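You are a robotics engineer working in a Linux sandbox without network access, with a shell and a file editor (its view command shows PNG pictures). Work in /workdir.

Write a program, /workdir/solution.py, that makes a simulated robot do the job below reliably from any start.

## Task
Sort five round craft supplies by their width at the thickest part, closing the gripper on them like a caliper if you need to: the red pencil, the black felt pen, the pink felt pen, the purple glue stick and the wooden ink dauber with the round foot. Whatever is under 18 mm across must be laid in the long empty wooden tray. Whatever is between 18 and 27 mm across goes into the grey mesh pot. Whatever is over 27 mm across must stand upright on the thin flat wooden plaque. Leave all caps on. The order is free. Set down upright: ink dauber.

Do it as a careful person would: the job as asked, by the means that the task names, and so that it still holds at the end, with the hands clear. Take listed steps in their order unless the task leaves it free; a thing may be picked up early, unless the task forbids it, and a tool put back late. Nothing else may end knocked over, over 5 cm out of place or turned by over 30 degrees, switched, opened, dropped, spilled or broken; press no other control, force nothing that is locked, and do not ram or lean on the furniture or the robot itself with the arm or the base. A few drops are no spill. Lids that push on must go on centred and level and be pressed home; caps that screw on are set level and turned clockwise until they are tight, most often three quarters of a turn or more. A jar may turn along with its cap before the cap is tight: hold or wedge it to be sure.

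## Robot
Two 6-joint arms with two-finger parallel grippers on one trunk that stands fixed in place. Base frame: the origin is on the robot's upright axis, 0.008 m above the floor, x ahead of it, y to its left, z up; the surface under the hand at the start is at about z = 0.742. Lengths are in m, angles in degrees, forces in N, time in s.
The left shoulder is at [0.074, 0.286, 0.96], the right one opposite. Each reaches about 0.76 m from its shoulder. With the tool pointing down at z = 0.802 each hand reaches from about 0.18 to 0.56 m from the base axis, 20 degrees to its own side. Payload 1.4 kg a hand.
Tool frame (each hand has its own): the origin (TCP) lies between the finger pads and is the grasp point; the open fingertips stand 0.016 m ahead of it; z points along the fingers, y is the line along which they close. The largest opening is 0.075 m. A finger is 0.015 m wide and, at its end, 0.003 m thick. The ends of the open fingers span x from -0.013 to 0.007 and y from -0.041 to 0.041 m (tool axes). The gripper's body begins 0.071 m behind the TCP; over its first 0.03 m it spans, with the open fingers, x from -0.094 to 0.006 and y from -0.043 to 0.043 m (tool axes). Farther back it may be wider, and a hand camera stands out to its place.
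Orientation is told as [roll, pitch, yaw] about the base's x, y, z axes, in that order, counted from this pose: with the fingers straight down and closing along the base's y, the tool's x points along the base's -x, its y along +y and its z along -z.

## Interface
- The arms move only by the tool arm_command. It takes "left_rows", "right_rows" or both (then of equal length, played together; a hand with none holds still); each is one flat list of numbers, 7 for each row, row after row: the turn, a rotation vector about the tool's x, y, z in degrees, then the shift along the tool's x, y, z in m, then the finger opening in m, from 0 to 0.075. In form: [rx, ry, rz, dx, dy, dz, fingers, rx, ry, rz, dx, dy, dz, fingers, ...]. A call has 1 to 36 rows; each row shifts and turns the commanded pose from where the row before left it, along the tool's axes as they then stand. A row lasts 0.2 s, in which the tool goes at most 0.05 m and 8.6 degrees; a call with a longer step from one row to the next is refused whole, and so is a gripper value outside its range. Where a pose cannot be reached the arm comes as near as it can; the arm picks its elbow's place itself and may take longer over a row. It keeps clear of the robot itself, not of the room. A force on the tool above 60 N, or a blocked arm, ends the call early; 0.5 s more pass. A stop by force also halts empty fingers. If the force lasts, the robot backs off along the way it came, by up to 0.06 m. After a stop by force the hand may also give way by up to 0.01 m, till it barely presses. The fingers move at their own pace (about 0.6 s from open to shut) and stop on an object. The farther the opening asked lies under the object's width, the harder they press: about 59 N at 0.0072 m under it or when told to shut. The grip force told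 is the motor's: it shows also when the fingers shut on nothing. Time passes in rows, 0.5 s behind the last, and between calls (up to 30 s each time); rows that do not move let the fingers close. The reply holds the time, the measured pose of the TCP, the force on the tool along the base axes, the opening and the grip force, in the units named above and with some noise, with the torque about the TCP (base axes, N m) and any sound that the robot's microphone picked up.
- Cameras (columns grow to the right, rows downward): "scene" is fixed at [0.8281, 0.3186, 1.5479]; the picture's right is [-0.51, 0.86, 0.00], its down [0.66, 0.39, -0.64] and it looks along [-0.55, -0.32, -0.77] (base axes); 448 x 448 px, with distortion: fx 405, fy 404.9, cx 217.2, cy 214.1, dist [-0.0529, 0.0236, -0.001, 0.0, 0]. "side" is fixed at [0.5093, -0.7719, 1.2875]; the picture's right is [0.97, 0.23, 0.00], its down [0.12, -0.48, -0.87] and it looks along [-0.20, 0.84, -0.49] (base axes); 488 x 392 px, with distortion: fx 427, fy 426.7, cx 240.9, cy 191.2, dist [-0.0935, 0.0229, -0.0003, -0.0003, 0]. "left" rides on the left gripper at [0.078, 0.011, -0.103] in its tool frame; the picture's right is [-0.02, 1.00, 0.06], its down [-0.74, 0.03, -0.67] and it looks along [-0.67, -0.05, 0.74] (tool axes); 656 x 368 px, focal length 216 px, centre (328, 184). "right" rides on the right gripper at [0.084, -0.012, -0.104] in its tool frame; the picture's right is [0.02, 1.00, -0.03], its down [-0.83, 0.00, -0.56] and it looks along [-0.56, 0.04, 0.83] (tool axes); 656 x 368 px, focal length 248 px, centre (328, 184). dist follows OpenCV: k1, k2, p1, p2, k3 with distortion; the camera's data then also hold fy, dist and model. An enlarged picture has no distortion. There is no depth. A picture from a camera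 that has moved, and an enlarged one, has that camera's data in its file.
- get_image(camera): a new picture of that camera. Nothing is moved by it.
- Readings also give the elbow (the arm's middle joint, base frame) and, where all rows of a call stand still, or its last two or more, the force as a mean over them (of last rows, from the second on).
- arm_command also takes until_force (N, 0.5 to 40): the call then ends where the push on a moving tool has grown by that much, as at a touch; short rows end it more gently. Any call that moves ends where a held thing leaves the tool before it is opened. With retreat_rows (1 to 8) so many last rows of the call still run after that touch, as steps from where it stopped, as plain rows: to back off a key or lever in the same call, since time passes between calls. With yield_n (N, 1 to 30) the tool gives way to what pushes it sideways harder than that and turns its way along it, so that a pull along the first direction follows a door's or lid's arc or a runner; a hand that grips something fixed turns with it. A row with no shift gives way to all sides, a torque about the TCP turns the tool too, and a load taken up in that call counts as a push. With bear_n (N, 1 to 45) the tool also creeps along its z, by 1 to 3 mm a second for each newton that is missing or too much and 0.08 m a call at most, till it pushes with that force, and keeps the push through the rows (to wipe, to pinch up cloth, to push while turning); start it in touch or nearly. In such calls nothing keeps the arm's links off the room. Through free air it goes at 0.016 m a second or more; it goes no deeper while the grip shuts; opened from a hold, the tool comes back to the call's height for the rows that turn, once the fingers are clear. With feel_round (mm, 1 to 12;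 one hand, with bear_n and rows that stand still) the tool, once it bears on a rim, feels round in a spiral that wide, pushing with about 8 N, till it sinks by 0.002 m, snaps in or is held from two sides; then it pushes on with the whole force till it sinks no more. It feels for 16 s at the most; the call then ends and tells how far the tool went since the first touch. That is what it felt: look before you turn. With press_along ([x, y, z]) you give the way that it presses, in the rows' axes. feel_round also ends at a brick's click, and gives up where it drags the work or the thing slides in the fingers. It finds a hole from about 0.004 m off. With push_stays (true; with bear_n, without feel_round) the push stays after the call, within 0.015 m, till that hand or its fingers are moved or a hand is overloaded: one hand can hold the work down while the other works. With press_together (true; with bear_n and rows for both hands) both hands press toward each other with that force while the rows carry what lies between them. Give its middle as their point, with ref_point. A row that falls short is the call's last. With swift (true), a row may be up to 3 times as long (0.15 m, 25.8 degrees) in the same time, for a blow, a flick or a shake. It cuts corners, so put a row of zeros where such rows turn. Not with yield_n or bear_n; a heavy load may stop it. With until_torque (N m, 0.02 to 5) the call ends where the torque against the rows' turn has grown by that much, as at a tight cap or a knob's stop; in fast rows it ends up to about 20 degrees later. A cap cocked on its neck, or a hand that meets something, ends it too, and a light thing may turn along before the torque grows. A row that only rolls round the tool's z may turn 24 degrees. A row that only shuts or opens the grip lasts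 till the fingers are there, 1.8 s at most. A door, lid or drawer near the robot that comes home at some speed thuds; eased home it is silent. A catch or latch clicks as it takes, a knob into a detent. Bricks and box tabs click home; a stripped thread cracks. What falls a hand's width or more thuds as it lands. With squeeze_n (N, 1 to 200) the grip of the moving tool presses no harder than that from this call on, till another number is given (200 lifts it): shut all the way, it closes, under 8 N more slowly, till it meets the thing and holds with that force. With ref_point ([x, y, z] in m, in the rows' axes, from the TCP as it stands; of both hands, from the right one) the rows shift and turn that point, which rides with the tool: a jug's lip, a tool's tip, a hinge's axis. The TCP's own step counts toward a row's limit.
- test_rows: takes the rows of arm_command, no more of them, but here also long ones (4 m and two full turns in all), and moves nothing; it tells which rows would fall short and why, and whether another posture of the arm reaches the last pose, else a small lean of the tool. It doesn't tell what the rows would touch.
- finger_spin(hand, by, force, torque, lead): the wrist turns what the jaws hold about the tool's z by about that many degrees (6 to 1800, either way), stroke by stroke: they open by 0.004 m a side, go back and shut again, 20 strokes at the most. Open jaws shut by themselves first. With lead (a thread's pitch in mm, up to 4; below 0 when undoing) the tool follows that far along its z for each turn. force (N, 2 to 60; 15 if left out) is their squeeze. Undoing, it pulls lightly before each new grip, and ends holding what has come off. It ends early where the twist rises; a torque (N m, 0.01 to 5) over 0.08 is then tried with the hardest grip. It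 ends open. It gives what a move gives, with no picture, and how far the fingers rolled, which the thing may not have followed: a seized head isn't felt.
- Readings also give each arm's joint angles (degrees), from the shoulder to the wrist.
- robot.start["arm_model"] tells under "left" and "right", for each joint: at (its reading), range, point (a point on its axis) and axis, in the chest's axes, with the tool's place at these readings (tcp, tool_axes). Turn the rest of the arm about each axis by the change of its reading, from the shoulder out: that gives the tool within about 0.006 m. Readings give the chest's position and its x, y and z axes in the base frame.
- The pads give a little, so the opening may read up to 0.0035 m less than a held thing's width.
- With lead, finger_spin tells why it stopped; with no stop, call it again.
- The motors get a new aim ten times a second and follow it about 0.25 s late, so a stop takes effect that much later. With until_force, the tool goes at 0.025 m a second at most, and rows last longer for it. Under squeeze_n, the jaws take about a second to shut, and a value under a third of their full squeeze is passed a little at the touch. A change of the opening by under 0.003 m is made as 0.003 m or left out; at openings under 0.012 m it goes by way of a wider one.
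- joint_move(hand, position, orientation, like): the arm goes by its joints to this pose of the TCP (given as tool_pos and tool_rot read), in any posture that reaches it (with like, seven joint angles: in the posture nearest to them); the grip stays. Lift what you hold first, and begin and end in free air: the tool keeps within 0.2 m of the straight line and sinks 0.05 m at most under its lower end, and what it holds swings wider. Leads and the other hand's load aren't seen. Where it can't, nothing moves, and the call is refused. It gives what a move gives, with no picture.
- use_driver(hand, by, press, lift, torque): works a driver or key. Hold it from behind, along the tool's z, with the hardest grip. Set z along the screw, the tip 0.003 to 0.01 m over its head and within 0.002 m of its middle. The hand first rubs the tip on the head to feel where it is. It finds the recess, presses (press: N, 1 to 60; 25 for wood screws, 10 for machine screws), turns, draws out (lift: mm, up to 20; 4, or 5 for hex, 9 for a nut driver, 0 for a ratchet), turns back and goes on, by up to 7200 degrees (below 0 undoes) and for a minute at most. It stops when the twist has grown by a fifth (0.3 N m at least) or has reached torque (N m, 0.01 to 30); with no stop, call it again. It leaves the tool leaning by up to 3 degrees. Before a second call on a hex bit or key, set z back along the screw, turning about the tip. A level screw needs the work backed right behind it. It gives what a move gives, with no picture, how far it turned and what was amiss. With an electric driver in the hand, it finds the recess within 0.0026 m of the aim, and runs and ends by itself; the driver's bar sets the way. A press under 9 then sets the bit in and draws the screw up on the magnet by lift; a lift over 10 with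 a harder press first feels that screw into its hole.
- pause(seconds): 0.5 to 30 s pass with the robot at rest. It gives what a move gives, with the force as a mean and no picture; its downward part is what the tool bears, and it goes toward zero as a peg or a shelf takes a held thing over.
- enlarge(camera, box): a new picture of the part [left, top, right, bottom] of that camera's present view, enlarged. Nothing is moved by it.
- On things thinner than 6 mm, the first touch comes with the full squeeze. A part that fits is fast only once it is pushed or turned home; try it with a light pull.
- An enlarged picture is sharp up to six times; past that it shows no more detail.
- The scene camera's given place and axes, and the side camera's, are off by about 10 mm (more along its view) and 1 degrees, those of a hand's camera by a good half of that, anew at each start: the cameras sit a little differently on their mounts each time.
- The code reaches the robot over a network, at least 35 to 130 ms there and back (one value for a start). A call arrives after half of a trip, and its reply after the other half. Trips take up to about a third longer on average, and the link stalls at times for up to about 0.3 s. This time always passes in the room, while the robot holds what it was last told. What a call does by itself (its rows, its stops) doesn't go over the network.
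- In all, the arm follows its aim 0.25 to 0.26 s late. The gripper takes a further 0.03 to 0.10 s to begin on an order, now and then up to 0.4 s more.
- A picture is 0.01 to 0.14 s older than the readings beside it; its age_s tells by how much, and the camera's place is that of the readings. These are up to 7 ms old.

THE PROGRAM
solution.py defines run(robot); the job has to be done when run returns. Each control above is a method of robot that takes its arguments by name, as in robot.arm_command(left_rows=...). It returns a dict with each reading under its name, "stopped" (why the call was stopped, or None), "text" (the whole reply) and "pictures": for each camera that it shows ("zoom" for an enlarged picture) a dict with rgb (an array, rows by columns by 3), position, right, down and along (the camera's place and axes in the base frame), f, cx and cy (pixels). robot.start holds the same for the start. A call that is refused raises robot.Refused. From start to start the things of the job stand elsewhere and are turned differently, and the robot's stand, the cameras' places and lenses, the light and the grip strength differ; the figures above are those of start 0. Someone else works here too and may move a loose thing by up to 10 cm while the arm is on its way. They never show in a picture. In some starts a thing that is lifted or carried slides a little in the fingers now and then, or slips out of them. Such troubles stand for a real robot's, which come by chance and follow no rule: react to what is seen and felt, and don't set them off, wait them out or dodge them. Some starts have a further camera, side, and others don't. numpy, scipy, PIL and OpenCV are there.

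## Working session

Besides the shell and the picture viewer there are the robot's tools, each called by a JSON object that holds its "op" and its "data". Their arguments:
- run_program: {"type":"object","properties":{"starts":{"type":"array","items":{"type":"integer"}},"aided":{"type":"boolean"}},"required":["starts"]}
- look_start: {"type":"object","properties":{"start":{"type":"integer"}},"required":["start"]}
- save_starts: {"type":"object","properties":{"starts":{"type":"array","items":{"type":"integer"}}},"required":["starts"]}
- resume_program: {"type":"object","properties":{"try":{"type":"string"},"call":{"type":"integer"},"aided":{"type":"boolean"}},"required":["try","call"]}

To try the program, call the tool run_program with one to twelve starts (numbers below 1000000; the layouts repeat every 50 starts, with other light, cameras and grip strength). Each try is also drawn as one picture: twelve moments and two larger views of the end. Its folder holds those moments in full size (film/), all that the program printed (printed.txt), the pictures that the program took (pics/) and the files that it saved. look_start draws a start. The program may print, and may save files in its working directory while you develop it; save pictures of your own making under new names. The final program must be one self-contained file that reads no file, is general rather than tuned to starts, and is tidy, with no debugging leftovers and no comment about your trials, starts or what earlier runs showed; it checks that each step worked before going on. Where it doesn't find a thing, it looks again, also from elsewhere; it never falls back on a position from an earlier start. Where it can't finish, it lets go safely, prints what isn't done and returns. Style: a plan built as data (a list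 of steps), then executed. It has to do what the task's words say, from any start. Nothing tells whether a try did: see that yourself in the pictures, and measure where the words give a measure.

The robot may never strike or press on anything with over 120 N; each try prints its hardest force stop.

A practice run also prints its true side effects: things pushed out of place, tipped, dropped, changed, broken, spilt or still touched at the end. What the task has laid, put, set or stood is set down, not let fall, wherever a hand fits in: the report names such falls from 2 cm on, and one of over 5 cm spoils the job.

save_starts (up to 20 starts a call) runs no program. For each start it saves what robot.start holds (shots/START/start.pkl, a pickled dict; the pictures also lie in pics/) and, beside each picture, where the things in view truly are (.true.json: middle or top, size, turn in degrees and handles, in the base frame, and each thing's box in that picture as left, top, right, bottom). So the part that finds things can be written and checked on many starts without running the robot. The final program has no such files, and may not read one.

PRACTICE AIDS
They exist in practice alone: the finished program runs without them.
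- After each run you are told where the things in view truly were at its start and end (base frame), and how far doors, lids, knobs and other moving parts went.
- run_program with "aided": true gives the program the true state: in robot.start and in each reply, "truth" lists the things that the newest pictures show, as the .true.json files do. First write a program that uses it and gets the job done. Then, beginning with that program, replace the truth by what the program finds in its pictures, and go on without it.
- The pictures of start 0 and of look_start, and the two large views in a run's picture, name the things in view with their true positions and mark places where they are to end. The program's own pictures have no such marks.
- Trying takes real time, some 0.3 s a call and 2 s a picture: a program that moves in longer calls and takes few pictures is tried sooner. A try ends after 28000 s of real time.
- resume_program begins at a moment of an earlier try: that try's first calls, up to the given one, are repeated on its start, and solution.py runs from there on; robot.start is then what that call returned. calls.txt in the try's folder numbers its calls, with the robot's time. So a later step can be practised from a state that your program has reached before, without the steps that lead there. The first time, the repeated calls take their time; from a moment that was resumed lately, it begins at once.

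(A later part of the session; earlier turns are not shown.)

```bash
cd /workdir && ls runs | tail -20 && sed -n 120,185p runs/018_start68/out.txt | cut -c1-260
```

```text
017_start133
017_start58
017_start59
017_start60
017_start61
017_start62
017_start63
017_start78
018_start101
018_start104
018_start109
018_start184
018_start64
018_start65
018_start66
018_start67
018_start68
018_start69
018_start75
018_start80
  [31] right 0.1s glue:93/58 plaq:62/48 ink:73/94 pot:94/39
STEP place glue stick cpu 17
  approach right 418,-65,841 yaw 33 tilt 19 open 32 dip 111 cost 2.3
    #84 159s r n19 p 414.7,-56.8,979.2 r -0,-23,32 F -5,-3,-3 g 25.2/20 
  [32] right 0.1s tray:86/100 pink:86/96 glue:91/58 pot:94/74 blac:92/94
    #86 161s r n5 p 415.5,-56.4,955.2 r -0,-23,32 F -1,-1,1 g 24.8/21 
  [33] right 0.1s tray:85/100 pink:90/92 blac:91/93 glue:93/58 pot:97/80
    #88 165s r n14 p 414.9,-54.4,845.9 r -0,-23,32 F -2,-1,2 g 24.8/23 
  [34] right 0.1s tray:90/100 pink:84/86 blac:75/82 pot:85/84
    #90 167s r n3 p 415.4,-54.8,846.5 r -0,-23,32 F 4,3,-0 g 24.8/23 
    #91 168s r n3 p 413.9,-54.6,846.4 r -0,-23,32 F 5,3,1 g 24.8/23 
  -> True 0.2,0.7,-0.3,0.1,-0.3,-0.0
    #92 169s r n3 p 413.4,-54.6,846.1 r 0,-23,32 F 2,1,-0 g 32.9/0 
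    #93 171s r n9 p 413.5,-55.6,917.0 r -0,-22,32 F -0,-1,-2 g 32.9/0 
STEP check glue stick cpu 18
  [35] right 0.1s tray:88/100 pink:88/92 blac:84/93 pot:89/100 ?glue[]
    #95 177s r n26 p 247.6,-488.7,968.0 r -2,-3,-20 F 3,-2,1 g 32.9/0 
  [36] scene 0.1s tray:98/100 pink:77/100 blac:100/100 plaq:82/89 ink:100/100 pot:99/100 red:100/100 ?glue[]
  [37] side 0.1s tray:90/51 pink:78/72 red:99/100 plaq:74/92 ink:96/100 pot:86/96
    #98 182s l n19 p 301.8,192.2,952.0 r 0,3,-18 F 1,0,2 g 19.6/0 
  [38] left 0.2s tray:94/81 pink:81/95 red:100/97 blac:100/61 plaq:85/66 ink:98/100 pot:98/100
STEP pick red pencil cpu 19
  approach right 282,-263,769 yaw 63 tilt 30 open 27 dip 30 cost 8.1
    #100 186s l n15 p 241.8,489.2,965.9 r 3,-2,17 F 2,1,1 g 19.6/0 
    #101 192s r n24 p 281.5,-261.6,875.4 r -4,-30,65 F 0,0,2 g 27.4/0 
  [39] right 0.1s tray:96/42 red:92/85 plaq:69/85 ink:92/100 pot:94/83
    #103 195s r n10 p 277.9,-258.9,801.1 r -4,-31,64 F -0,-1,2 g 27.4/0 
  [40] right 0.2s tray:90/40 red:65/100 plaq:80/83 ink:99/100 pot:73/51
    #105 196s r n5 p 279.4,-254.6,776.8 r -3,-30,64 F -10,-10,39 g 27.4/0 stopped in row 5 (right hand): the force on the tool passed its limit at 60 N (the readings are from after the stop); the commanded pose is now the measured one
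TROUBLE pick red pencil stopped in row 5 (right hand): the force on the tool passed its limit at 60 N (the readings are from after the stop); the commanded pose is now the measured one
PRINT pick red pencil given up: stopped in row 5 (right hand): the force on the tool passed its limit at 60 N (the readings are from after the stop); the commanded pose is now the measured one
STEP let_go cpu 19
STEP survey cpu 19
    #106 202s r n23 p 243.5,-483.0,968.4 r -3,-2,-20 F -2,3,-2 g 27.4/0 
  [41] scene 0.2s tray:98/100 pink:75/100 red:100/100 blac:100/100 plaq:81/87 ink:89/100 pot:100/100 ?pink[80,77] ?glue[]
  [42] side 0.1s tray:91/55 red:99/100 pot:83/96 ink:94/100 plaq:77/92 pink:78/72 ?glue[]
    #109 207s l n19 p 302.3,193.5,947.5 r 0,4,-18 F 0,0,2 g 19.6/0 
  [43] left 0.2s tray:98/81 red:100/98 ink:96/100 pot:99/100 plaq:82/66 blac:100/59 pink:83/91
    #111 210s l n15 p 242.9,488.8,964.8 r 3,-2,17 F 3,2,1 g 19.6/0 
    #112 215s r n18 p 299.2,-194.5,952.1 r -1,4,15 F 1,-0,2 g 27.4/0 
  [44] right 0.2s tray:96/100 pink:66/94 red:100/100 blac:54/94 plaq:75/75 ink:100/100 pot:95/43
STEP pick red pencil cpu 21
  approach right 283,-261,769 yaw 63 tilt 30 open 27 dip 30 cost 12.1
    #114 220s r n19 p 279.9,-260.4,875.7 r -4,-30,64 F -0,0,2 g 27.4/0 
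  [45] right 0.1s tray:95/40 red:91/86 plaq:66/86 ink:92/100 pot:96/82
    #116 223s r n10 p 278.8,-258.0,801.5 r -3,-30,64 F 1,-1,2 g 27.4/0 
  [46] right 0.1s tray:91/42 red:68/100 plaq:80/83 ink:100/100 pot:75/51
    #118 224s r n5 p 278.4,-256.3,776.2 r -3,-30,64 F -4,-2,12 g 27.0/0 
  [47] right 0.1s tray:90/40 red:65/100 plaq:81/83 ink:94/100 pot:79/31
    #120 226s r n3 p 278.8,-255.8,776.2 r -3,-30,64 F -5,-3,11 g 27.0/0 
    #121 227s r n3 p 278.8,-256.0,776.2 r -3,-30,64 F -4,-2,13 g 27.0/0 
    #122 228s r n3 p 278.7,-255.8,776.2 r -3,-30,64 F -6,-3,11 g 27.0/0 
  -> True -1.3,0.5,1.9,0.0,0.5,-0.4
    #123 230s r n3 p 284.6,-254.3,776.3 r -4,-31,65 F -3,-2,11 g 7.0/46 
STEP measure red pencil cpu 21
PRINT red pencil: 7.2 mm across, goes to the tray
STEP lift red pencil cpu 21
    #124 233s r n11 p 280.4,-254.7,802.9 r -3,-31,64 F 0,0,-4 g 7.0/43 
  [48] right 0.1s red:74/41 plaq:81/81 ink:99/100 pot:98/46
STEP place red pencil cpu 21
  approach right 394,168,773 yaw 80 tilt 31 open 15 dip 15 cost 1.6
    #126 241s r n33 p 388.4,187.5,830.7 r -2,-34,81 F 0,0,2 g 7.0/43 
  [49] right 0.1s tray:92/54 pink:71/94 red:85/41 blac:99/96
    #128 243s r n5 p 385.7,184.0,803.6 r -2,-34,80 F -1,-2,2 g 7.0/43 
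  [50] right 0.1s tray:94/65 pink:44/82! blac:97/88 ?pink[42]
    #130 244s r n4 p 387.1,184.8,791.0 r -3,-34,80 F 0,-0,2 g 7.0/43 
```

```bash
cd /workdir && wc -l src/*.py && cat src/a_head.py src/b_robot.py src/c_things.py
```

```text
   86 src/a_head.py
  109 src/b_robot.py
  105 src/c_things.py
  262 src/d_vision.py
  191 src/e_arm.py
  316 src/f_world.py
  171 src/g_plan.py
  256 src/h_job.py
 1496 total
"""Sort five round craft supplies by their width into a tray, a pot or onto a plaque.

The places of the things and the errors of the arms and cameras are kept in one
Kalman filter, which is fed with the outlines found in each picture.  The job is
a list of steps; each step looks, acts and checks what came of it.
"""
from dataclasses import dataclass, field
from functools import partial
from itertools import combinations, product

import cv2
import numpy as np
from scipy.spatial import ConvexHull
from scipy.spatial.transform import Rotation

HANDS = ("left", "right")
UP = np.array([0.0, 0.0, 1.0])
FINGERS_DOWN = np.diag([-1.0, 1.0, -1.0])
DEG = np.pi / 180


class Trouble(Exception):
    """A step did not work out."""


# --------------------------------------------------------------------------- geometry

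@dataclass
class Pose:
    p: np.ndarray
    R: np.ndarray

    def __matmul__(self, other):
        return Pose(self.p + self.R @ other.p, self.R @ other.R)

    def inverse(self):
        return Pose(-self.R.T @ self.p, self.R.T)

    def apply(self, points):
        return points @ self.R.T + self.p

    def shifted(self, by):
        return Pose(self.p + by, self.R)

    def nudged(self, twist):
        """Shifted by twist[:3] and turned about its own origin by twist[3:]."""
        return Pose(self.p + twist[:3], turn(twist[3:]) @ self.R)

    def twist_to(self, other):
        return np.r_[other.p - self.p, rotvec(other.R @ self.R.T)]


def turn(vector):
    return cv2.Rodrigues(np.array(vector, float))[0]


def rotvec(matrix):
    return cv2.Rodrigues(np.ascontiguousarray(matrix))[0].ravel()


def unit(vectors):
    return vectors / (np.linalg.norm(vectors, axis=-1, keepdims=True) + 1e-12)


def wrapped(angle):
    return (angle + np.pi) % (2 * np.pi) - np.pi


def yaw_of(way):
    return np.arctan2(way[1], way[0])


def ramp(value, zero, one):
    return np.clip((value - zero) / (one - zero), 0, 1)


def lathe(*profile, sides=24):
    """Points of a round body about z, from pairs of radius and height in mm."""
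    angles = np.linspace(0, 2 * np.pi, sides, endpoint=False)
    return np.array([(r * np.cos(a), r * np.sin(a), z) for r, z in profile for a in angles]) / 1000


def block(xs, ys, zs):
    """The points of a box at these places along its axes, given in mm."""
    return np.array(list(product(xs, ys, zs)), float) / 1000


# --------------------------------------------------------------------------- the robot's build

TIP = 0.016
WIDE_OPEN = 0.075
SHOULDER_BAR = block((-110, 168), (-455, 455), (785, 845))
BAR_LIMIT = (0.187, 0.857)      # what sticks out of a hand has to stay ahead of this x or above this z
COLUMN_LIMIT = 0.097            # and its camera so far from the column of an arm
KNUCKLES = block((-92,), (-45, 45), (-38,))
HAND_BODY = block((-94, 6), (-48, 48), (-101, -62))
WRIST = block((-84, -4), (-40, 40), (-215, -101))
BALL = unit(np.array([way for way in product((-1.0, 0.0, 1.0), repeat=3) if any(way)]))
# Cuts through a finger from its tip up, in mm: place along z, back edge along x, thickness.
FINGER_BOUNDS = ((16, -6.4, 2.5), (-9, -31, 7), (-26, -52, 13), (-40, -95, 18), (-62, -95, 26))
FINGER_OUTLINE = ((15.7, -6.4, 2.4), (-11, -26.3, 7.2), (-25.4, -34.8, 13))


def finger_parts(opening, cuts=FINGER_BOUNDS):
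    """Convex pieces of both fingers in the tool frame."""
    inner, parts = opening * 500 + 0.4, []
    for side in (-1, 1):
        corners = [block((back, 6.4), (side * inner, side * (inner + thick)), (z,)) for z, back, thick in cuts]
        parts += [np.vstack(pair) for pair in zip(corners, corners[1:])]
    return parts


def capsule(start, end, radius):
    return np.vstack([centre + radius * BALL for centre in np.linspace(start, end, 4)])


def tool_axes(yaw, tilt=0.0):
    """Tool pointing down, camera behind it as seen along yaw, fingertips swung ahead by tilt."""
    return turn(UP * yaw) @ turn([0, -tilt, 0]) @ FINGERS_DOWN


class Linkage:
    """Closed-form inverse kinematics of one arm, built from its description."""

    def __init__(self, model, chest):
        used = [i for i, axis in enumerate(model["axis"]) if np.any(axis)]
        points = np.array(model["point"])[used] + chest
        axes = np.array(model["axis"])[used]
        tool = Pose(np.array(model["tcp"]) + chest, np.array(model["tool_axes"]).T)
        knuckle = points[5] + axes[5] * ((points[4] - points[5]) @ axes[5])
        self.knuckle = tool.inverse().apply(knuckle)
        self.foot = np.r_[points[0, :2], points[1, 2]]
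        chain = np.array([self.foot, *points[1:4], knuckle])
        self.lengths = np.linalg.norm(np.diff(chain, axis=0), axis=1)
        self.limits = np.radians(model["range"])[used]
        angles, _, own_axes = self.solve(tool)
        self.signs = np.sign(np.sum(axes * own_axes, axis=1))
        self.zero = np.radians(model["at"])[used] - self.signs * angles

    def solve(self, tool):
        """The six joints' angles, places and axes for a tool pose."""
        offset, upper, fore, wrist_link = self.lengths
        knuckle = tool.apply(self.knuckle)
        heading = self.heading(knuckle)
        out = np.array([np.cos(heading), np.sin(heading), 0])
        across = np.array([-out[1], out[0], 0])
        x, y, z = tool.R.T
        pitch = np.arctan2(z @ out, -z[2])
        hinge = np.cos(pitch) * out + np.sin(pitch) * UP
        shoulder = self.foot + offset * out
        wrist = knuckle - wrist_link * (np.sin(pitch) * out - np.cos(pitch) * UP)
        reach, rise = (wrist - shoulder) @ out, wrist[2] - shoulder[2]
        bend = np.arccos(min(1, max(-1, (reach**2 + rise**2 - upper**2 - fore**2) / (2 * upper * fore))))
        lift = np.arctan2(rise, reach) + np.arctan2(fore * np.sin(bend), upper + fore * np.cos(bend))
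        elbow = shoulder + upper * (np.cos(lift) * out + np.sin(lift) * UP)
        angles = [heading, -lift, bend, lift - bend - pitch,
                  np.arcsin(min(1, max(-1, z @ across))), np.arctan2(hinge @ y, -hinge @ x)]
        return (np.array(angles), np.array([self.foot, shoulder, elbow, wrist, knuckle, knuckle]),
                np.array([UP, across, across, across, hinge, z]))

    def slack(self, tool):
        """How far the joint nearest to its end, or the elbow from straight, may still turn."""
        angles = self.solve(tool)[0]
        readings = self.zero + self.signs * angles
        return min(*(readings - self.limits[:, 0]), *(self.limits[:, 1] - readings), angles[2] - 20 * DEG)

    def heading(self, point):
        return yaw_of(point - self.foot)

    def jacobian(self, tool):
        _, points, axes = self.solve(tool)
        return np.hstack([np.cross(axes, tool.p - points), axes]).T

    def links(self, tool):
        """Convex pieces that enclose the arm."""
        _, (_, shoulder, elbow, wrist, knuckle, _), axes = self.solve(tool)
        return [capsule(shoulder - 0.12 * UP, shoulder, 0.045), capsule(shoulder, elbow, 0.045),
                capsule(elbow + 0.04 * UP, wrist, 0.055), capsule(wrist, knuckle + 0.07 * axes[5], 0.038),
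                capsule(knuckle, knuckle + 0.06 * axes[4], 0.04)]

    def between(self, start, end, step, turn_step=7 * DEG):
        """Poses on a way to end that bends round the arm's foot; the wrist rolls round its open side."""
        ends = []
        for pose in (start, end):
            z = pose.R[:, 2]
            swing = unit(np.cross(-UP, z)) * np.arccos(np.clip(-z[2], -1, 1))
            heading = self.heading(pose.p)
            yaw = wrapped(yaw_of(-turn(-swing) @ pose.R[:, 0]) - heading) + heading
            radius = np.linalg.norm((pose.p - self.foot)[:2])
            ends.append(np.r_[radius, 0, pose.p[2] - self.foot[2], heading, yaw, turn(-UP * yaw) @ swing])
        change = ends[1] - ends[0]
        length = np.linalg.norm(change[:4] * [1, 1, 1, max(ends[0][0], ends[1][0])])
        count = int(np.ceil(max(length / step, np.linalg.norm(change[4:]) / turn_step, 1)))
        return [Pose(self.foot + turn(UP * at[3]) @ at[:3], turn(UP * at[4]) @ turn(at[5:]) @ FINGERS_DOWN)
                for at in np.linspace(ends[0], ends[1], count + 1)[1:]]


# --------------------------------------------------------------------------- the things

@dataclass(frozen=True)
class Mark:
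    """What tells the ends of a thing apart: a patch that differs from what lies a step to either side of it."""
    span: tuple             # along the thing's axis
    radius: float
    step: tuple             # across and along the axis


@dataclass(frozen=True)
class Kind:
    """What a thing looks like.  Its own z runs from its foot along its axis."""
    colour: str
    parts: list             # convex pieces that show the colour
    width: float
    length: float
    spread: tuple           # by what share width and length may differ from these
    postures: tuple         # the usual one first
    turns: float = np.pi    # the turn after which its outline is the same again
    grip: float = 1.0       # its width where it is gripped, as a share of that at the thickest part
    halo: tuple = ()        # room round it that is free of its colour, unlike that round a lookalike
    mark: Mark = None


def tag_outline():
    corners = [(-50, 28), (38, 28), (50, 16)]
    return np.vstack([block((x,), (-y, y), (0, 4)) for x, y in corners])


PENCIL, BLACK_PEN, PINK_PEN = "red pencil", "black felt pen", "pink felt pen"
GLUE, DAUBER = "glue stick", "ink dauber"
TRAY, POT, PLAQUE = "tray", "pot", "plaque"
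STANDING, LYING = "standing", "lying"
FELT_PEN = [lathe((6.2, 0), (6.2, 132.5), sides=16)]
KINDS = {
    TRAY: Kind("wood", [block((-99, 99), (-61.5, 61.5), (0, 12))], 0.123, 0.012, (0.005, 0.01), (STANDING,)),
    PINK_PEN: Kind("pink", FELT_PEN, 0.0124, 0.133, (0.03, 0.005), (LYING,)),
    PENCIL: Kind("red", [lathe((3.9, 0), (3.9, 155), sides=12)], 0.0075, 0.175, (0.03, 0.01), (LYING,),
                 mark=Mark((0.160, 0.173), 0, (0.007, 0))),
    BLACK_PEN: Kind("black", FELT_PEN, 0.0124, 0.133, (0.03, 0.005), (LYING,)),
    GLUE: Kind("purple", [lathe((12, 13.5), (12, 86.5), (11, 87.5))], 0.024, 0.0875,
               (0.05, 0.05), (STANDING, LYING), mark=Mark((0.06, 0.065), 0.012, (0, 0.005))),
    PLAQUE: Kind("wood", [tag_outline()], 0.056, 0.004, (0.007, 0.01), (STANDING,), 2 * np.pi),
    DAUBER: Kind("dark wood", [lathe((15.6, 10), (15.6, 16), (7.5, 22)), lathe((7.5, 22), (7.2, 36)),
                               lathe((7.2, 36), (11, 48), (12, 57.5), (8, 64.2))], 0.0312, 0.0645,
                 (0.05, 0.02), (STANDING, LYING), 2 * np.pi, grip=0.75, halo=(lathe((28, 8), (28, 20)),)),
    POT: Kind("grey", [lathe((41, 0), (41, 7)), lathe((39.5, 7), (39.5, 94)), lathe((41.5, 94), (41.5, 98))],
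              0.083, 0.099, (0.05, 0.05), (STANDING,)),
}
SUPPLIES = (PENCIL, BLACK_PEN, PINK_PEN, GLUE, DAUBER)
FLAT = (TRAY, PLAQUE)
TRAY_WALLS = [block(xs, ys, (0, 12)) for side in (-1, 1)
              for xs, ys in (((-99, 99), (58.5 * side, 61.5 * side)), ((96 * side, 99 * side), (-61.5, 61.5)))]
FLOOR_HEIGHT = {TRAY: 0.003, POT: 0.004, PLAQUE: 0.004}


def destination(width):
    return TRAY if width < 0.018 else POT if width <= 0.027 else PLAQUE


def skin(name):
    """Points a few mm apart on the parts of a thing that a hand could meet."""
    kind = KINDS[name]
    if name in FLAT:
        x, y, z = kind.parts[0].max(axis=0) * 1000 - [1.5, 1.5, 0]
        return np.vstack([block(np.linspace(-x, x, 50), (-y, y), (z,)), block((-x, x), np.linspace(-y, y, 30), (z,))])
    heights = np.linspace(0, kind.length * 1000, int(kind.length / 0.005))
    return lathe(*[(kind.width * 500, z) for z in heights], sides=4 * int(kind.width / 0.005))


@dataclass
class Shape:
    """Convex pieces, stretched and put in a place."""
    parts: list
    pose: Pose
    stretch: np.ndarray = field(default_factory=lambda: np.ones(3))

    def place(self, points):
        return self.pose.apply(points * self.stretch)

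    def varied(self, change, about):
        """Moved by the twist change[:6] round the point about, stretched by change[6:]."""
        R = turn(change[3:6])
        pose = Pose(about + change[:3] + R @ (self.pose.p - about), R @ self.pose.R)
        return Shape(self.parts, pose, self.stretch * np.exp(change[[6, 6, 7]]))

    @property
    def middle(self):
        points = np.vstack(self.parts)
        return self.place((points.min(axis=0) + points.max(axis=0)) / 2)


def resting_pose(kind, posture, spot, yaw, stretch):
    """The pose of a thing whose middle is over the spot that it rests on."""
    if posture == STANDING:
        return Pose(spot, turn(UP * yaw))
    R = turn(UP * yaw) @ turn([0, np.pi / 2, 0])
    return Pose(spot + UP * kind.width * stretch[0] / 2 - R[:, 2] * kind.length * stretch[2] / 2, R)


def posture_of(pose):
    return STANDING if abs(pose.R[2, 2]) > 0.7 else LYING
```

```bash
cd /workdir && cat src/e_arm.py src/g_plan.py
```

```text
# --------------------------------------------------------------------------- estimation

def sigmas_of(shift, angle):
    """Sigmas of a twist, from one in mm and one in degrees (each may be three)."""
    return np.r_[np.ones(3) * shift / 1000, np.ones(3) * angle * DEG]


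class Belief:
    """An iterated Kalman filter whose unknowns are addressed by arrays of indices."""

    def __init__(self):
        self.x, self.P = np.zeros(0), np.zeros((0, 0))

    def add(self, sigmas):
        group = np.arange(len(sigmas)) + len(self.x)
        self.x, self.P = np.pad(self.x, (0, len(group))), np.pad(self.P, (0, len(group)))
        self.loosen(group, sigmas)
        return group

    def loosen(self, group, sigmas, keep=1.0):
        """Keeps a share of what is known of some unknowns, and adds fresh doubt."""
        self.x[group] *= keep
        self.P[group] *= keep
        self.P[:, group] *= keep
        self.P[group, group] += np.square(sigmas)

    @staticmethod
    def linearise(function, x, group, step=1e-4):
        value = function(x)
        return value, np.array([function(x + step * way) - value for way in np.eye(len(x))[group]]).T / step

    def covariance(self, function, group):
        slopes = self.linearise(function, self.x, group)[1]
        return slopes @ self.P[np.ix_(group, group)] @ slopes.T

    def update(self, misses, group, gate=np.inf):
        """Brings misses, given in units of their noise, toward zero, unless they are too much of a surprise."""
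        x = self.x
        for _ in range(3):
            value, slopes = self.linearise(misses, x, group)
            news = slopes @ (x - self.x)[group] - value
            shared = self.P[:, group] @ slopes.T
            weight = np.linalg.inv(slopes @ shared[group] + np.eye(len(value)))
            before, x = x, self.x + shared @ weight @ news
            if np.abs(x - before)[group].max() < 0.003:
                break
        if news @ weight @ news > gate:
            return False
        shrunk = self.P - shared @ weight @ shared.T
        self.x, self.P = x, (shrunk + shrunk.T) / 2
        return True


# --------------------------------------------------------------------------- the arms

class Arm:
    """Moves one arm.  Poses are true ones, as far as they are known, unless they are called read."""
    PLAY = sigmas_of(1.6, 0.35)
    FRICTION = np.radians([0.18, 0.52, 0.42, 0.33, 0.3, 0.27])     # by how much a moving joint trails its aim

    def __init__(self, robot, hand, belief):
        self.robot, self.hand, self.belief = robot, hand, belief
        self.side = 1 if hand == "left" else -1
        self.linkage = Linkage(robot.start["arm_model"][hand], np.array(robot.start["chest position"]))
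        self.play = belief.add(self.PLAY)
        self.unknowns = np.r_[belief.add(np.radians([0.7, 0.8, 0.8, 4.5, 3, 3])),
                              belief.add(sigmas_of(6, 0.8)), self.play]
        self.wrist_shift = self.linkage.jacobian(Pose(np.array([0.4, 0.2 * self.side, 0.85]), FINGERS_DOWN))[:3, 3:]
        self.read = self.aim = self.read_pose(robot.start)
        self.note(self.read)
        self.gap = robot.start[f"{hand}_grip_width"]
        self.opening = WIDE_OPEN
        self.aim_doubt = 0.0        # after a row that fell short, the aim has to be found again from the readings
        self.mount = self.read.inverse() @ camera_pose(robot.start["pictures"][hand])
        self.mount_error = belief.add(sigmas_of(6, 0.7))
        self.camera_body = capsule(np.array([0, 0, -0.115]), self.mount.apply(-0.014 * UP), 0.026)

    def read_pose(self, reply):
        turned = Rotation.from_euler("xyz", reply[f"{self.hand}_tool_rot"], degrees=True)
        return Pose(np.array(reply[f"{self.hand}_tool_pos"], float), turned.as_matrix() @ FINGERS_DOWN)

    def error_slopes(self, read):
        """How the tool is displaced by offsets of the joints, of the arm's foot, and by play."""
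        joints, foot = self.linkage.jacobian(read), np.eye(6)
        joints[:3, 3:] -= self.wrist_shift
        foot[:3, 3:] = np.cross(np.eye(3), read.p - self.linkage.foot).T
        return np.hstack([joints, foot, np.eye(6)])

    def note(self, read):
        """Takes a new reading; the farther the arm has moved, the less of its play is still known."""
        way = np.linalg.norm(self.read.twist_to(read) / sigmas_of(250, 90))
        keep = np.exp(-way - min(0.15, 20 * way))
        self.belief.loosen(self.play, self.PLAY * np.sqrt(1 - keep**2), keep)
        self.read, self.slopes = read, self.error_slopes(read)

    def tool(self, x=None):
        return self.read.nudged(self.slopes @ (self.belief.x if x is None else x)[self.unknowns])

    def camera(self, x):
        return self.tool(x) @ self.mount.nudged(x[self.mount_error])

    def reading_at(self, tool):
        read = tool
        for _ in range(2):
            read = tool.nudged(-self.error_slopes(read) @ self.belief.x[self.unknowns])
        return read

    def slack(self, tool):
        """How well a pose is within reach and clear of the robot's body, as an angle; negative if it is not."""
        if tool.R[2, 2] > -0.2 or self.linkage.slack(tool) < -19 * DEG:
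            return -np.inf
        read = self.reading_at(tool)
        off_bar = (read.apply(np.vstack([self.mount.p, KNUCKLES]))[:, ::2] - BAR_LIMIT).max(axis=1).min()
        to_column = np.linalg.norm(np.abs(read.apply(self.mount.p)[:2]) - np.abs(self.linkage.foot[:2]))
        return min(self.linkage.slack(read), min(off_bar, to_column - COLUMN_LIMIT) / 0.06)

    def within_reach(self, pose):
        """The pose, leant as little as is needed to reach it."""
        across = turn(UP * self.linkage.heading(pose.p))[:, 1]
        leant = (Pose(pose.p, turn(-across * lean * DEG) @ pose.R) for lean in sorted(range(-20, 70, 2), key=abs))
        return next((other for other in leant if self.slack(other) > 2 * DEG), pose)

    def path(self, start, end, step=0.03):
        return [self.within_reach(pose) for pose in self.linkage.between(start, end, step)]

    def aims_through(self, reads, step):
        aims = [self.aim]
        for read in reads:
            aims += self.linkage.between(aims[-1], read, step, 8 * DEG)
        return aims[1:] + 2 * aims[-1:]

    def rows(self, aims):
        steps = [before.inverse() @ after for before, after in zip([self.aim] + aims, aims)]
        return {f"{self.hand}_rows": [float(number) for step in steps
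                                      for number in (*np.degrees(rotvec(step.R)), *step.p, self.opening)]}

    def take_in(self, reply):
        self.note(self.read_pose(reply))
        self.gap = reply[f"{self.hand}_grip_width"]

    @property
    def shut_on_nothing(self):
        return self.opening == 0 and self.gap < 0.003

    def rest(self):
        self.take_in(self.robot.pause(seconds=1.0))

    def follow(self, aims, **options):
        """Sends the arm through the aims and checks that it, and what it holds, got there."""
        for first in range(0, len(aims), 36):
            part = aims[first:first + 36]
            reply = self.robot.arm_command(**self.rows(part), **options)
            self.take_in(reply)
            short = part[-1].twist_to(self.read)
            if reply["stopped"]:
                self.aim, self.aim_doubt = self.read, 0.0
                raise Trouble(reply["stopped"])
            self.aim_doubt = 1.0 if "out of reach" in reply["text"] else self.aim_doubt / (1 + self.aim_doubt)
            self.aim = part[-1].nudged(short * self.aim_doubt)
            if np.linalg.norm(short / sigmas_of(35, 12)) > 1:
                raise Trouble(f"the {self.hand} arm did not get there")
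            if self.shut_on_nothing:
                raise Trouble(f"the {self.hand} hand is empty")

    def move(self, *poses, step=0.03):
        """Goes through the poses by that step for each row, and lingers at each so as not to cut corners."""
        way = []
        for start, end in zip((self.tool(), *poses), poses):
            way += way[-1:] * 2 + self.path(start, end, step)
        self.follow(self.aims_through(map(self.reading_at, way), 0.045))

    def ease_to(self, pose, tries, within=0.0015):
        """A short, slow move that makes up for the joints' friction."""
        goal = self.reading_at(self.within_reach(pose))
        slopes = self.linkage.jacobian(goal)
        for attempt in range(tries):
            rest = self.read.twist_to(goal)
            if np.linalg.norm(rest * [0.8, 0.8, 1, 0.04, 0.04, 0.04]) < within:
                break
            ways = np.clip(np.linalg.solve(slopes, rest) / (0.2 * DEG), -1, 1)
            self.follow(self.aims_through([goal.nudged(slopes @ (self.FRICTION * ways) * (1 + 0.2 * attempt))], 0.01))

    def set_fingers(self, opening, **options):
        self.opening = float(np.clip(opening, 0, WIDE_OPEN))
        self.follow([self.aim] * 3, **options)

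    def station(self, x, y, z, yaw, tilt):
        """A pose given for the left arm, on this arm's side."""
        return Pose(np.array([x, y * self.side, z]), tool_axes(yaw * self.side * DEG, tilt * DEG))


# --------------------------------------------------------------------------- choosing grasps and releases

@dataclass
class Move:
    arm: Arm
    tool: callable          # gives the pose from what is known at the moment
    opening: float
    dip: float              # from how high up it must come down in line
    cost: float


class Room:
    """Tells how much room a hand, and what it holds, has among the other things."""
    PLENTY = 0.03
    BAR_EDGE = block((105, 125, 145, 165), range(-450, 451, 6), (795, 815, 838))

    def __init__(self, world, leave_out=None):
        self.table = world.table()
        self.points = np.vstack([np.zeros((0, 3))] + [thing.shape().place(thing.skin) for thing in world.known()
                                                      if thing is not leave_out])
        self.hulls = {}

    def pieces(self, arm, opening):
        if (arm, opening) not in self.hulls:
            parts = finger_parts(opening) + [HAND_BODY, WRIST, arm.camera_body]
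            self.hulls[arm, opening] = [(part, np.unique(ConvexHull(part).equations.round(6), axis=0))
                                        for part in parts]
        return self.hulls[arm, opening]

    def for_hand(self, arm, tool, opening):
        near = self.points[(self.points[:, 2] > tool.p[2] - 0.07) & (np.sum((self.points - tool.p)**2, axis=1) < 0.06)]
        near, room = tool.inverse().apply(near), self.PLENTY
        for part, faces in self.pieces(arm, opening):
            close = near[np.all((near > part.min(axis=0) - room) & (near < part.max(axis=0) + room), axis=1)]
            room = (close @ faces[:, :3].T + faces[:, 3]).max(axis=1).min(initial=room)
            room = min(room, tool.apply(part[part[:, 2] < -0.02])[:, 2].min(initial=np.inf) - self.table)
        return room

    def for_thing(self, thing, pose):
        x, y, z = pose.inverse().apply(np.vstack([self.points, self.BAR_EDGE])).T
        beyond = np.maximum(np.hypot(x, y) - thing.width / 2, np.abs(z - thing.length / 2) - thing.length / 2)
        return beyond.min(initial=self.PLENTY)

    @staticmethod
    def shift_off_bar(thing, pose):
        """The shift that takes a thing out from under the robot's shoulder bar."""
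        return np.array([max(0.0, BAR_LIMIT[0] - pose.apply(thing.skin)[:, 0].min()), 0, 0])

    @staticmethod
    def cost(room, least, enough):
        return np.inf if room < least else (max(0.0, enough - room) / 0.006) ** 2


class Planner:
    """Finds how to take one thing so that it can also be set down."""
    YAWS = np.radians([0, -20, 20, -40, 40, -60, 60, -80, 80, -100, 100])
    LANES = {side * lane: cost for side in (-1, 1)
             for lane, cost in ((0.034, 0), (0, 1.2), (0.043, 2), (0.026, 2.5), (0.009, 2.5), (0.017, 3))}

    def __init__(self, world, thing, failures):
        self.world, self.thing, self.room = world, thing, Room(world, thing)
        self.failures = failures    # arms and poses that did not work out
        self.stands = STANDING in thing.kind.postures

    def grasp_pose(self, yaw, tilt, station):
        """The pads on the thing's axis at station; yaw counts from a lying thing's own direction."""
        pose = self.thing.pose
        point, overlap = pose.apply(UP * station), 0.01
        if posture_of(pose) == LYING:
            yaw += yaw_of(pose.R[:, 2])
            free = point[2] - self.world.surface(point)[2] - 0.0064 * abs(np.sin(tilt))
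            overlap = np.clip(free / np.cos(tilt), 0.001, overlap)
        axes = tool_axes(yaw, tilt)
        return Pose(point - axes[:, 2] * (TIP - overlap), axes)

    def release_pose(self, hold, base, offset, yaw, rise):
        """The thing with its axis risen by rise, its lowest point at offset from the base."""
        hold, base = hold(), base()
        tilt = wrapped(rise - np.arctan2(-hold.R[2, 2], -hold.R[0, 2]))
        tool = Pose(np.zeros(3), tool_axes(yaw + yaw_of(base.R[:, 0]), tilt))
        points = (tool @ hold).apply(self.thing.skin * self.thing.stretch)
        return tool.shifted(base.apply(offset) - np.r_[points.mean(axis=0)[:2], points[:, 2].min()])

    def grasps(self, arm):
        """Groups of grasps; those of one group leave the thing in the hand in the same way."""
        thing, middle = self.thing, self.thing.length / 2
        yaw_groups, stations = [(0,), (np.pi,)], [(thing.length - 0.01, 0)]
        if not self.stands:
            tilts, stations = (0, -10, 10, -20, 20, 30), [(middle, 0), (middle - 0.018, 2), (middle + 0.018, 2)]
        elif posture_of(thing.pose) == STANDING:
            tilts, yaw_groups = (10, 0, 20, 30, -10, 40, 50, 60), [arm.linkage.heading(thing.middle) + self.YAWS]
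        else:
            tilts = (0, -10, 10, -18, 20, -25, 30, 40, 48)
            stations += [(0.016, 3)] if destination(thing.width) == POT else []
        for yaws, tilt, (station, off_centre) in product(yaw_groups, tilts, stations):
            cost = off_centre + ((tilt - tilts[0]) / (40 if self.stands else 12)) ** 2
            poses = [partial(self.grasp_pose, yaw, tilt * DEG, station) for yaw in yaws]
            yield [Move(arm, pose, thing.width + spare, 0.03, cost + tight)
                   for pose in poses for spare, tight in ((0.02, 0), (0.01, 1))]

    def releases(self, arm, hold, target):
        """Ways to set the thing down on the target, which is a thing, or None for the bare table."""
        def move(base, offset, yaw, rise, dip, cost):
            pose = partial(self.release_pose, hold, base, np.array(offset), yaw, rise * DEG)
            return Move(arm, pose, self.thing.width + 0.008, dip, cost)

        def level(point):
            return Pose(point, turn(UP * arm.linkage.heading(point)))

        leans = ((90, 0), (82, 3), (98, 3), (76, 7), (104, 7))
        if target is None:
            rises = leans[:3] + ((0, 6), (180, 6)) if self.stands else ((0, 0), (180, 0))
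            return [move(partial(level, spot), (0, 0, 0), 0, rise, 0.02, cost + 20 * np.hypot(spot[0] - 0.4, spot[1]))
                    for spot, (rise, cost) in product(self.free_spots(), rises)]
        floor = FLOOR_HEIGHT[target.name]
        if target.name == TRAY:
            return [move(lambda: target.pose, (0, lane, floor), yaw, rise, 0.015, cost)
                    for (lane, cost), yaw, rise in product(self.LANES.items(), (0, np.pi), (0, 180))]
        if target.name == PLAQUE:
            return [move(lambda: level(target.pose.p), (0, 0, floor), yaw, rise, 0.015, cost)
                    for (rise, cost), yaw in product(leans, self.YAWS)]
        upended = 180 * (hold().inverse().p[2] < self.thing.length / 2)
        return [move(lambda: level(target.pose.p), turn(UP * yaw) @ (ahead, 0, floor + drop), yaw, 90 + lean + upended,
                     target.length - drop + 0.01, 0.2 * abs(lean) + 250 * drop + 50 * abs(ahead))
                for lean, yaw, ahead, drop in product((0, -10, 10, -20, 20, -28, 28), self.YAWS[:9], (0, -0.01, 0.01),
                                                      (0, 0.005, 0.01, 0.016, 0.03)) if abs(lean) < 15 or not ahead]

    def free_spots(self):
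        """Spots on the bare table, between the things on it."""
        places = [thing.middle for thing in self.world.known() if not thing.carrier]
        spots = [self.world.surface((one + other + third) / 3) for one, other, third in combinations(places, 3)]
        return [spot for spot in spots if spot[2] <= self.world.table()]

    def cheapest(self, moves, hold=None, limit=np.inf):
        """The best of the moves once reach and room are counted in, if it costs less than limit."""
        best = None
        for move in sorted(moves, key=lambda one: one.cost):
            if move.cost >= limit:
                break
            tool = move.tool()
            slack = min(move.arm.slack(tool), move.arm.slack(tool.shifted(UP * move.dip)))
            if slack < (2.2 if self.thing.carrier else 5) * DEG:
                continue
            sideways = tool.R[:, 1] @ unit(tool.p - move.arm.linkage.foot)
            move.cost += 3 * ramp(slack, 15 * DEG, 3 * DEG) ** 2 + 0.3 * sideways**2
            move.cost += sum(4 for arm, pose in self.failures
                             if arm is move.arm and np.linalg.norm(pose.twist_to(tool) / sigmas_of(30, 18)) < 1)
            if move.cost < limit and hold:
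                move.cost += Room.cost(self.room.for_thing(self.thing, tool @ hold()), 0, 0.013)
                move.cost += 100 * Room.shift_off_bar(self.thing, tool @ hold())[0]
            if move.cost < limit:
                move.cost += Room.cost(self.room.for_hand(move.arm, tool, move.opening), -0.004, 0.016)
            if move.cost < limit:
                best, limit = move, move.cost
        return best

    def best_release(self, arm, hold, target, limit=np.inf):
        return self.cheapest(self.releases(arm, hold, target), hold, limit)

    def best_grasp(self, target):
        grasps = [self.cheapest(alike) for arm in self.world.arms.values() for alike in self.grasps(arm)]
        best, limit = None, 30.0
        for grasp in sorted(filter(None, grasps), key=lambda one: one.cost):
            hold = grasp.tool().inverse() @ self.thing.pose
            release = self.best_release(grasp.arm, lambda: hold, target, limit - grasp.cost)
            if release:
                grasp.cost += release.cost
                best, limit = grasp, grasp.cost
        return best
```

```bash
cd /workdir && cat src/h_job.py; ls runs/018_start68 runs/018_start68/film; ls dev; cat dev/v.py | head -60
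```

```text
# --------------------------------------------------------------------------- the steps

@dataclass(frozen=True)
class Step:
    action: str             # the name of a method of Job
    supplies: tuple = ()


STEPS_FOR_A_SUPPLY = ("pick", "measure", "lift", "place", "check")
AFTER_FAILURE = {"let_go": [Step("put_back")], "put_back": []}


class Job:
    """Builds plans and carries out their steps."""
    PARKED = (0.25, 0.48, 0.97, 20, 0)
    LOOKOUTS = ((0.3, 0.2, 0.95, -15, -8), (0.33, 0.05, 0.95, 40, 0), (0.42, 0.33, 0.96, -85, 0),
                (0.46, 0.12, 0.97, -20, 10))
    SQUEEZE = 25
    APPROACHES = 4
    ROUNDS = 5

    def __init__(self, robot):
        self.world = World(robot)
        self.things, self.arms = self.world.things, self.world.arms
        self.parked = set()
        self.attempt, self.failures = [], []
        self.taken_at = None

    # ---- planning

    def target(self, thing):
        return self.things[destination(thing.width)]

    def in_place(self, thing):
        target = self.target(thing)
        if thing.carrier or not (thing.sure and target.sure):
            return False
        if thing.in_pot or target.name == POT:
            return thing.in_pot
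        ends = target.pose.inverse().apply(thing.pose.apply(np.outer([0, thing.length], UP)))
        margins = target.half_size - np.abs(ends[:, :2])
        if target.name == TRAY:
            return margins.min() > 0 and np.ptp(ends[:, 1]) < 0.03
        return thing.pose.R[2, 2] > 0.97 and margins[0].min() > 0.4 * thing.width

    def unsorted(self):
        return [name for name in SUPPLIES if not self.in_place(self.things[name])]

    def planner(self, thing):
        return Planner(self.world, thing, self.failures)

    def plan(self):
        """The steps for all that is not in its place yet, the easiest thing first."""
        def effort(name):
            thing = self.things[name]
            target = self.target(thing)
            grasp = thing.anchor and thing.sure and target.sure and self.planner(thing).best_grasp(target)
            return grasp.cost if grasp else np.inf

        order = sorted(self.unsorted(), key=effort)
        return [Step(action, (name,)) for name in order for action in STEPS_FOR_A_SUPPLY] + [Step("survey")]

    def execute(self, plan):
        """Runs the steps; when one fails, the hands let go and the other steps for that supply are left out."""
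        failed = set()
        for step in plan:
            if not failed.isdisjoint(step.supplies):
                continue
            try:
                getattr(self, step.action)(*map(self.things.get, step.supplies))
            except (Trouble, self.world.robot.Refused, np.linalg.LinAlgError) as trouble:
                print(step.action, *step.supplies, "given up:", trouble)
                failed.update(step.supplies)
                self.attempt, self.failures = [], self.failures + self.attempt
                self.execute(AFTER_FAILURE.get(step.action, [Step("let_go")]))

    # ---- getting about

    def travel(self, arm, goal):
        """Goes up, across and down, as low as the things on the way allow."""
        def room_at(pose):
            for_hand = room.for_hand(arm, pose, max(arm.opening, arm.gap))
            return min(for_hand, room.for_thing(load, pose @ load.in_hand())) if load else for_hand

        for other in self.arms.values():
            if other is not arm:
                self.park(other)
        self.parked.discard(arm)
        load = next((thing for thing in self.world.carried() if thing.carrier is arm), None)
        start, room = arm.tool(), Room(self.world, load)
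        height = max(start.p[2], goal.p[2], 0 if load else room.table + 0.15)
        while True:
            ends = [pose.shifted(UP * (height - pose.p[2])) for pose in (start, goal)]
            way = arm.path(*ends, 0.015)
            places = np.array([pose.p for pose in way])
            needed = np.min([room_at(end) + 0.25 * np.linalg.norm(places - end.p, axis=1) for end in ends], axis=0)
            if height > room.table + 0.24 or np.all(np.clip(needed - 0.005, 0.002, 0.022) < list(map(room_at, way))):
                break
            height += 0.015
        arm.move(*ends, goal)

    def park(self, arm):
        if arm not in self.parked:
            tool = arm.tool()
            arm.move(tool.shifted(UP * max(0, self.world.table() + 0.19 - tool.p[2])), arm.station(*self.PARKED))
            self.parked.add(arm)

    def look_around(self, wanted, least=0):
        """Looks from more and more places until the wanted things are well seen."""
        outlooks = [(self.arms[hand], lookout) for lookout in self.LOOKOUTS for hand in HANDS]
        for count, (arm, lookout) in enumerate(outlooks):
            if count >= least and all(thing.sure for thing in wanted):
                break
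            if count == 0:
                self.clear_hands()
                for camera in self.world.fixed:
                    self.world.look(camera)
            arm.opening = min(arm.opening, 0.03)
            self.travel(arm, arm.station(*lookout))
            self.world.look(arm.hand)
        missing = [thing.name for thing in wanted if not thing.sure]
        if missing:
            raise Trouble("not found: " + ", ".join(missing))

    def approach(self, move, thing, watched):
        """Comes down on a pose, looking on the way; false if what it depends on has moved or gone."""
        def room_at(pose):
            return Room(self.world, thing).for_hand(arm, pose, move.opening)

        arm, planned = move.arm, move.tool()
        needed, aside, headroom = room_at(planned), np.zeros(3), 0.07
        if thing.carrier:
            aside, headroom = Room.shift_off_bar(thing, planned @ thing.in_hand()), 0.022
        above = planned.shifted(aside + UP * (move.dip + headroom))
        stops = [(UP * move.dip, 1), (0, 1), (0, 3)]
        if aside.any():
            stops.insert(0, (aside + UP * move.dip, 1))
        self.attempt = [(arm, planned)]
        self.travel(arm, above)
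        for offset, tries in stops:
            self.world.look(arm.hand)
            if (watched and (watched.in_pot or not watched.sure)
                    or np.linalg.norm(planned.twist_to(move.tool()) / sigmas_of(15, 12)) > 1
                    or room_at(move.tool()) < min(needed, 0.01) - 0.006):
                arm.move(above, step=0.012)
                return False
            arm.ease_to(move.tool().shifted(offset), tries)
        return True

    def set_down(self, thing, target):
        """Sets a held thing on the target, or on the bare table if that is None."""
        for _ in range(self.APPROACHES):
            self.look_around([target] if target else [])
            release = self.planner(thing).best_release(thing.carrier, thing.in_hand, target)
            if not release:
                raise Trouble("this grip cannot set it down there")
            if self.approach(release, thing, target):
                return self.release(thing, release.opening, into_pot=target is self.things[POT])
        raise Trouble("its place does not stay where it was seen")

    def release(self, thing, opening, into_pot=False):
        arm = thing.carrier
        if into_pot:
            thing.stow()
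        else:
            self.world.lay(thing, thing.pose, self.world.SETTLING)
        thing.trust = min(thing.trust, Thing.LIKELY)
        arm.set_fingers(max(opening, arm.gap + 0.008))
        arm.move(arm.tool().shifted(UP * 0.08), step=0.012)

    # ---- the actions that steps name

    def survey(self):
        """Makes sure anew of where everything is."""
        for thing in self.things.values():
            thing.trust = min(thing.trust, Thing.LIKELY)
        self.look_around(self.things.values(), least=2)

    def pick(self, thing):
        """Grips a thing so that it can go to its place, or else to a handier spot on the table."""
        for _ in range(self.APPROACHES):
            self.look_around([thing, self.target(thing)])
            if thing.in_pot or self.in_place(thing):
                raise Trouble("it has got to its place meanwhile")
            planner = self.planner(thing)
            grasp = planner.best_grasp(self.target(thing)) or planner.best_grasp(None)
            if not grasp:
                raise Trouble("no hand can take it where it is")
            grasp.arm.opening = grasp.opening
            if self.approach(grasp, thing, thing):
                thing.take(grasp.arm)
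                self.taken_at = grasp.arm.tool()
                return grasp.arm.set_fingers(0, squeeze_n=self.SQUEEZE)
        raise Trouble("it does not stay where it was seen")

    def measure(self, thing):
        """Reads the fingers like a caliper, and joins that with the width that the pictures gave."""
        kind, gap, size = thing.kind, thing.carrier.gap, thing.unknowns[6:7]
        if abs(gap - kind.grip * thing.width) > 0.0045:
            raise Trouble("the fingers did not close on it")
        self.world.belief.update(lambda x: (kind.grip * kind.width * np.exp(x[size]) - gap) / 0.001, size)
        print(f"{thing.name}: {thing.width * 1000:.1f} mm across, goes to the {destination(thing.width)}")

    def lift(self, thing):
        arm, aside = thing.carrier, Room.shift_off_bar(thing, thing.pose)
        arm.move(*map(arm.tool().shifted, (UP * 0.018, aside + UP * 0.018, aside + UP * 0.03)), step=0.01)
        self.world.look(arm.hand)
        if arm.gap < 0.5 * thing.kind.grip * thing.width:
            raise Trouble("it is not held well")

    def place(self, thing):
        self.set_down(thing, self.target(thing))

    def check(self, thing):
        for arm in set(self.arms.values()) - self.parked:
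            self.world.look(arm.hand)
        self.look_around([thing, self.target(thing)])
        if not self.in_place(thing):
            raise Trouble("it is not seen in its place")

    def let_go(self):
        """Sets what is still held on the bare table, and takes note of what has been lost."""
        for thing in self.world.carried():
            thing.carrier.rest()
            if thing.carrier.shut_on_nothing:
                thing.trust = 0.0
                self.release(thing, 0.03)
            elif thing.shape().place(thing.skin)[:, 2].min() < self.world.table() + 0.008:
                self.release(thing, thing.width + 0.012)
            else:
                self.set_down(thing, None)

    def put_back(self):
        """Returns what is still held to where it was taken."""
        for thing in self.world.carried():
            self.travel(thing.carrier, self.taken_at)
            self.release(thing, thing.width + 0.012)

    def clear_hands(self):
        for arm in self.arms.values():
            self.park(arm)


def run(robot):
    job = Job(robot)
    plan = [Step("survey")]
    for _ in range(Job.ROUNDS + 1):
        job.execute(plan)
        if not job.unsorted():
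            break
        plan = job.plan()
    job.execute([Step("let_go"), Step("clear_hands")])
    left_over = job.unsorted()
    print("Not done: " + ", ".join(left_over) if left_over else "All five supplies are sorted.")
runs/018_start68:
calls.txt
film
film.png
log.pkl
out.txt
pics
printed.txt
solution.py
v000.png
v001.png
v002.png
v003.png
v004.png
v005.png
v006.png
v007.png
v008.png
v009.png
v010.png
v011.png
v012.png
v013.png
v014.png
v015.png
v016.png
v017.png
v018.png
v019.png
v020.png
v021.png
v022.png
v023.png
v024.png
v025.png
v026.png
v027.png
v028.png
v029.png
v030.png
v031.png
v032.png
v033.png
v034.png
v035.png
v036.png
v037.png
v038.png
v039.png
v040.png
v041.png
v042.png
v043.png
v044.png
v045.png
v046.png
v047.png
v048.png
v049.png
v050.png
v051.png
v052.png
v053.png
v054.png
v055.png
v056.png

runs/018_start68/film:
00_0s.png
01_18s.png
02_42s.png
03_55s.png
04_76s.png
05_98s.png
06_120s.png
07_147s.png
08_177s.png
09_202s.png
10_241s.png
11_279s.png
a.png
all.py
b.png
bar.py
bar2.py
base0.py
c.py
c2.py
cal.py
colstat.py
e1.py
ed.py
err.pkl
err.py
err2.py
err3.py
err4.py
err5.py
explore2.py
explore3.py
fingers.py
harness.py
inj_drop.py
inj_move.py
jump.py
jump2.py
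lib.py
ls.py
m.py
m2.png
m_right.png
m_scene.png
mk1.py
mont.py
mounts.pkl
off1.py
off2.py
off3.py
off4.py
pnp0.py
pnp1.py
q.py
s.sh
src_v16
t1.py
t10.py
t2.py
t3.py
t4.py
t5.py
t6.py
t7.py
t8.py
t9.py
v.py
x1.py
import sys,cv2,numpy as np,glob
ims=[];sc=1;nc=3
for a in sys.argv[1:]:
    if a[0]=='x': sc=float(a[1:]);continue
    if a[0]=='c': nc=int(a[1:]);continue
    s,ks=a.split(':');d=sorted(glob.glob(f'/workdir/runs/*_start{s}'))[-1] if '_' not in s else '/workdir/runs/'+s
    ims+=[cv2.imread(f'{d}/v{int(k):03d}.png') for k in ks.split(',')]
H=max(i.shape[0] for i in ims);W=max(i.shape[1] for i in ims)
M=np.zeros((H*((len(ims)+nc-1)//nc),W*min(nc,len(ims)),3),np.uint8)
for k,i in enumerate(ims): M[k//nc*H:k//nc*H+i.shape[0],k%nc*W:k%nc*W+i.shape[1]]=i
cv2.imwrite('/workdir/dev/a.png',cv2.resize(M,None,fx=sc,fy=sc,interpolation=cv2.INTER_AREA if sc<1 else cv2.INTER_CUBIC))
```

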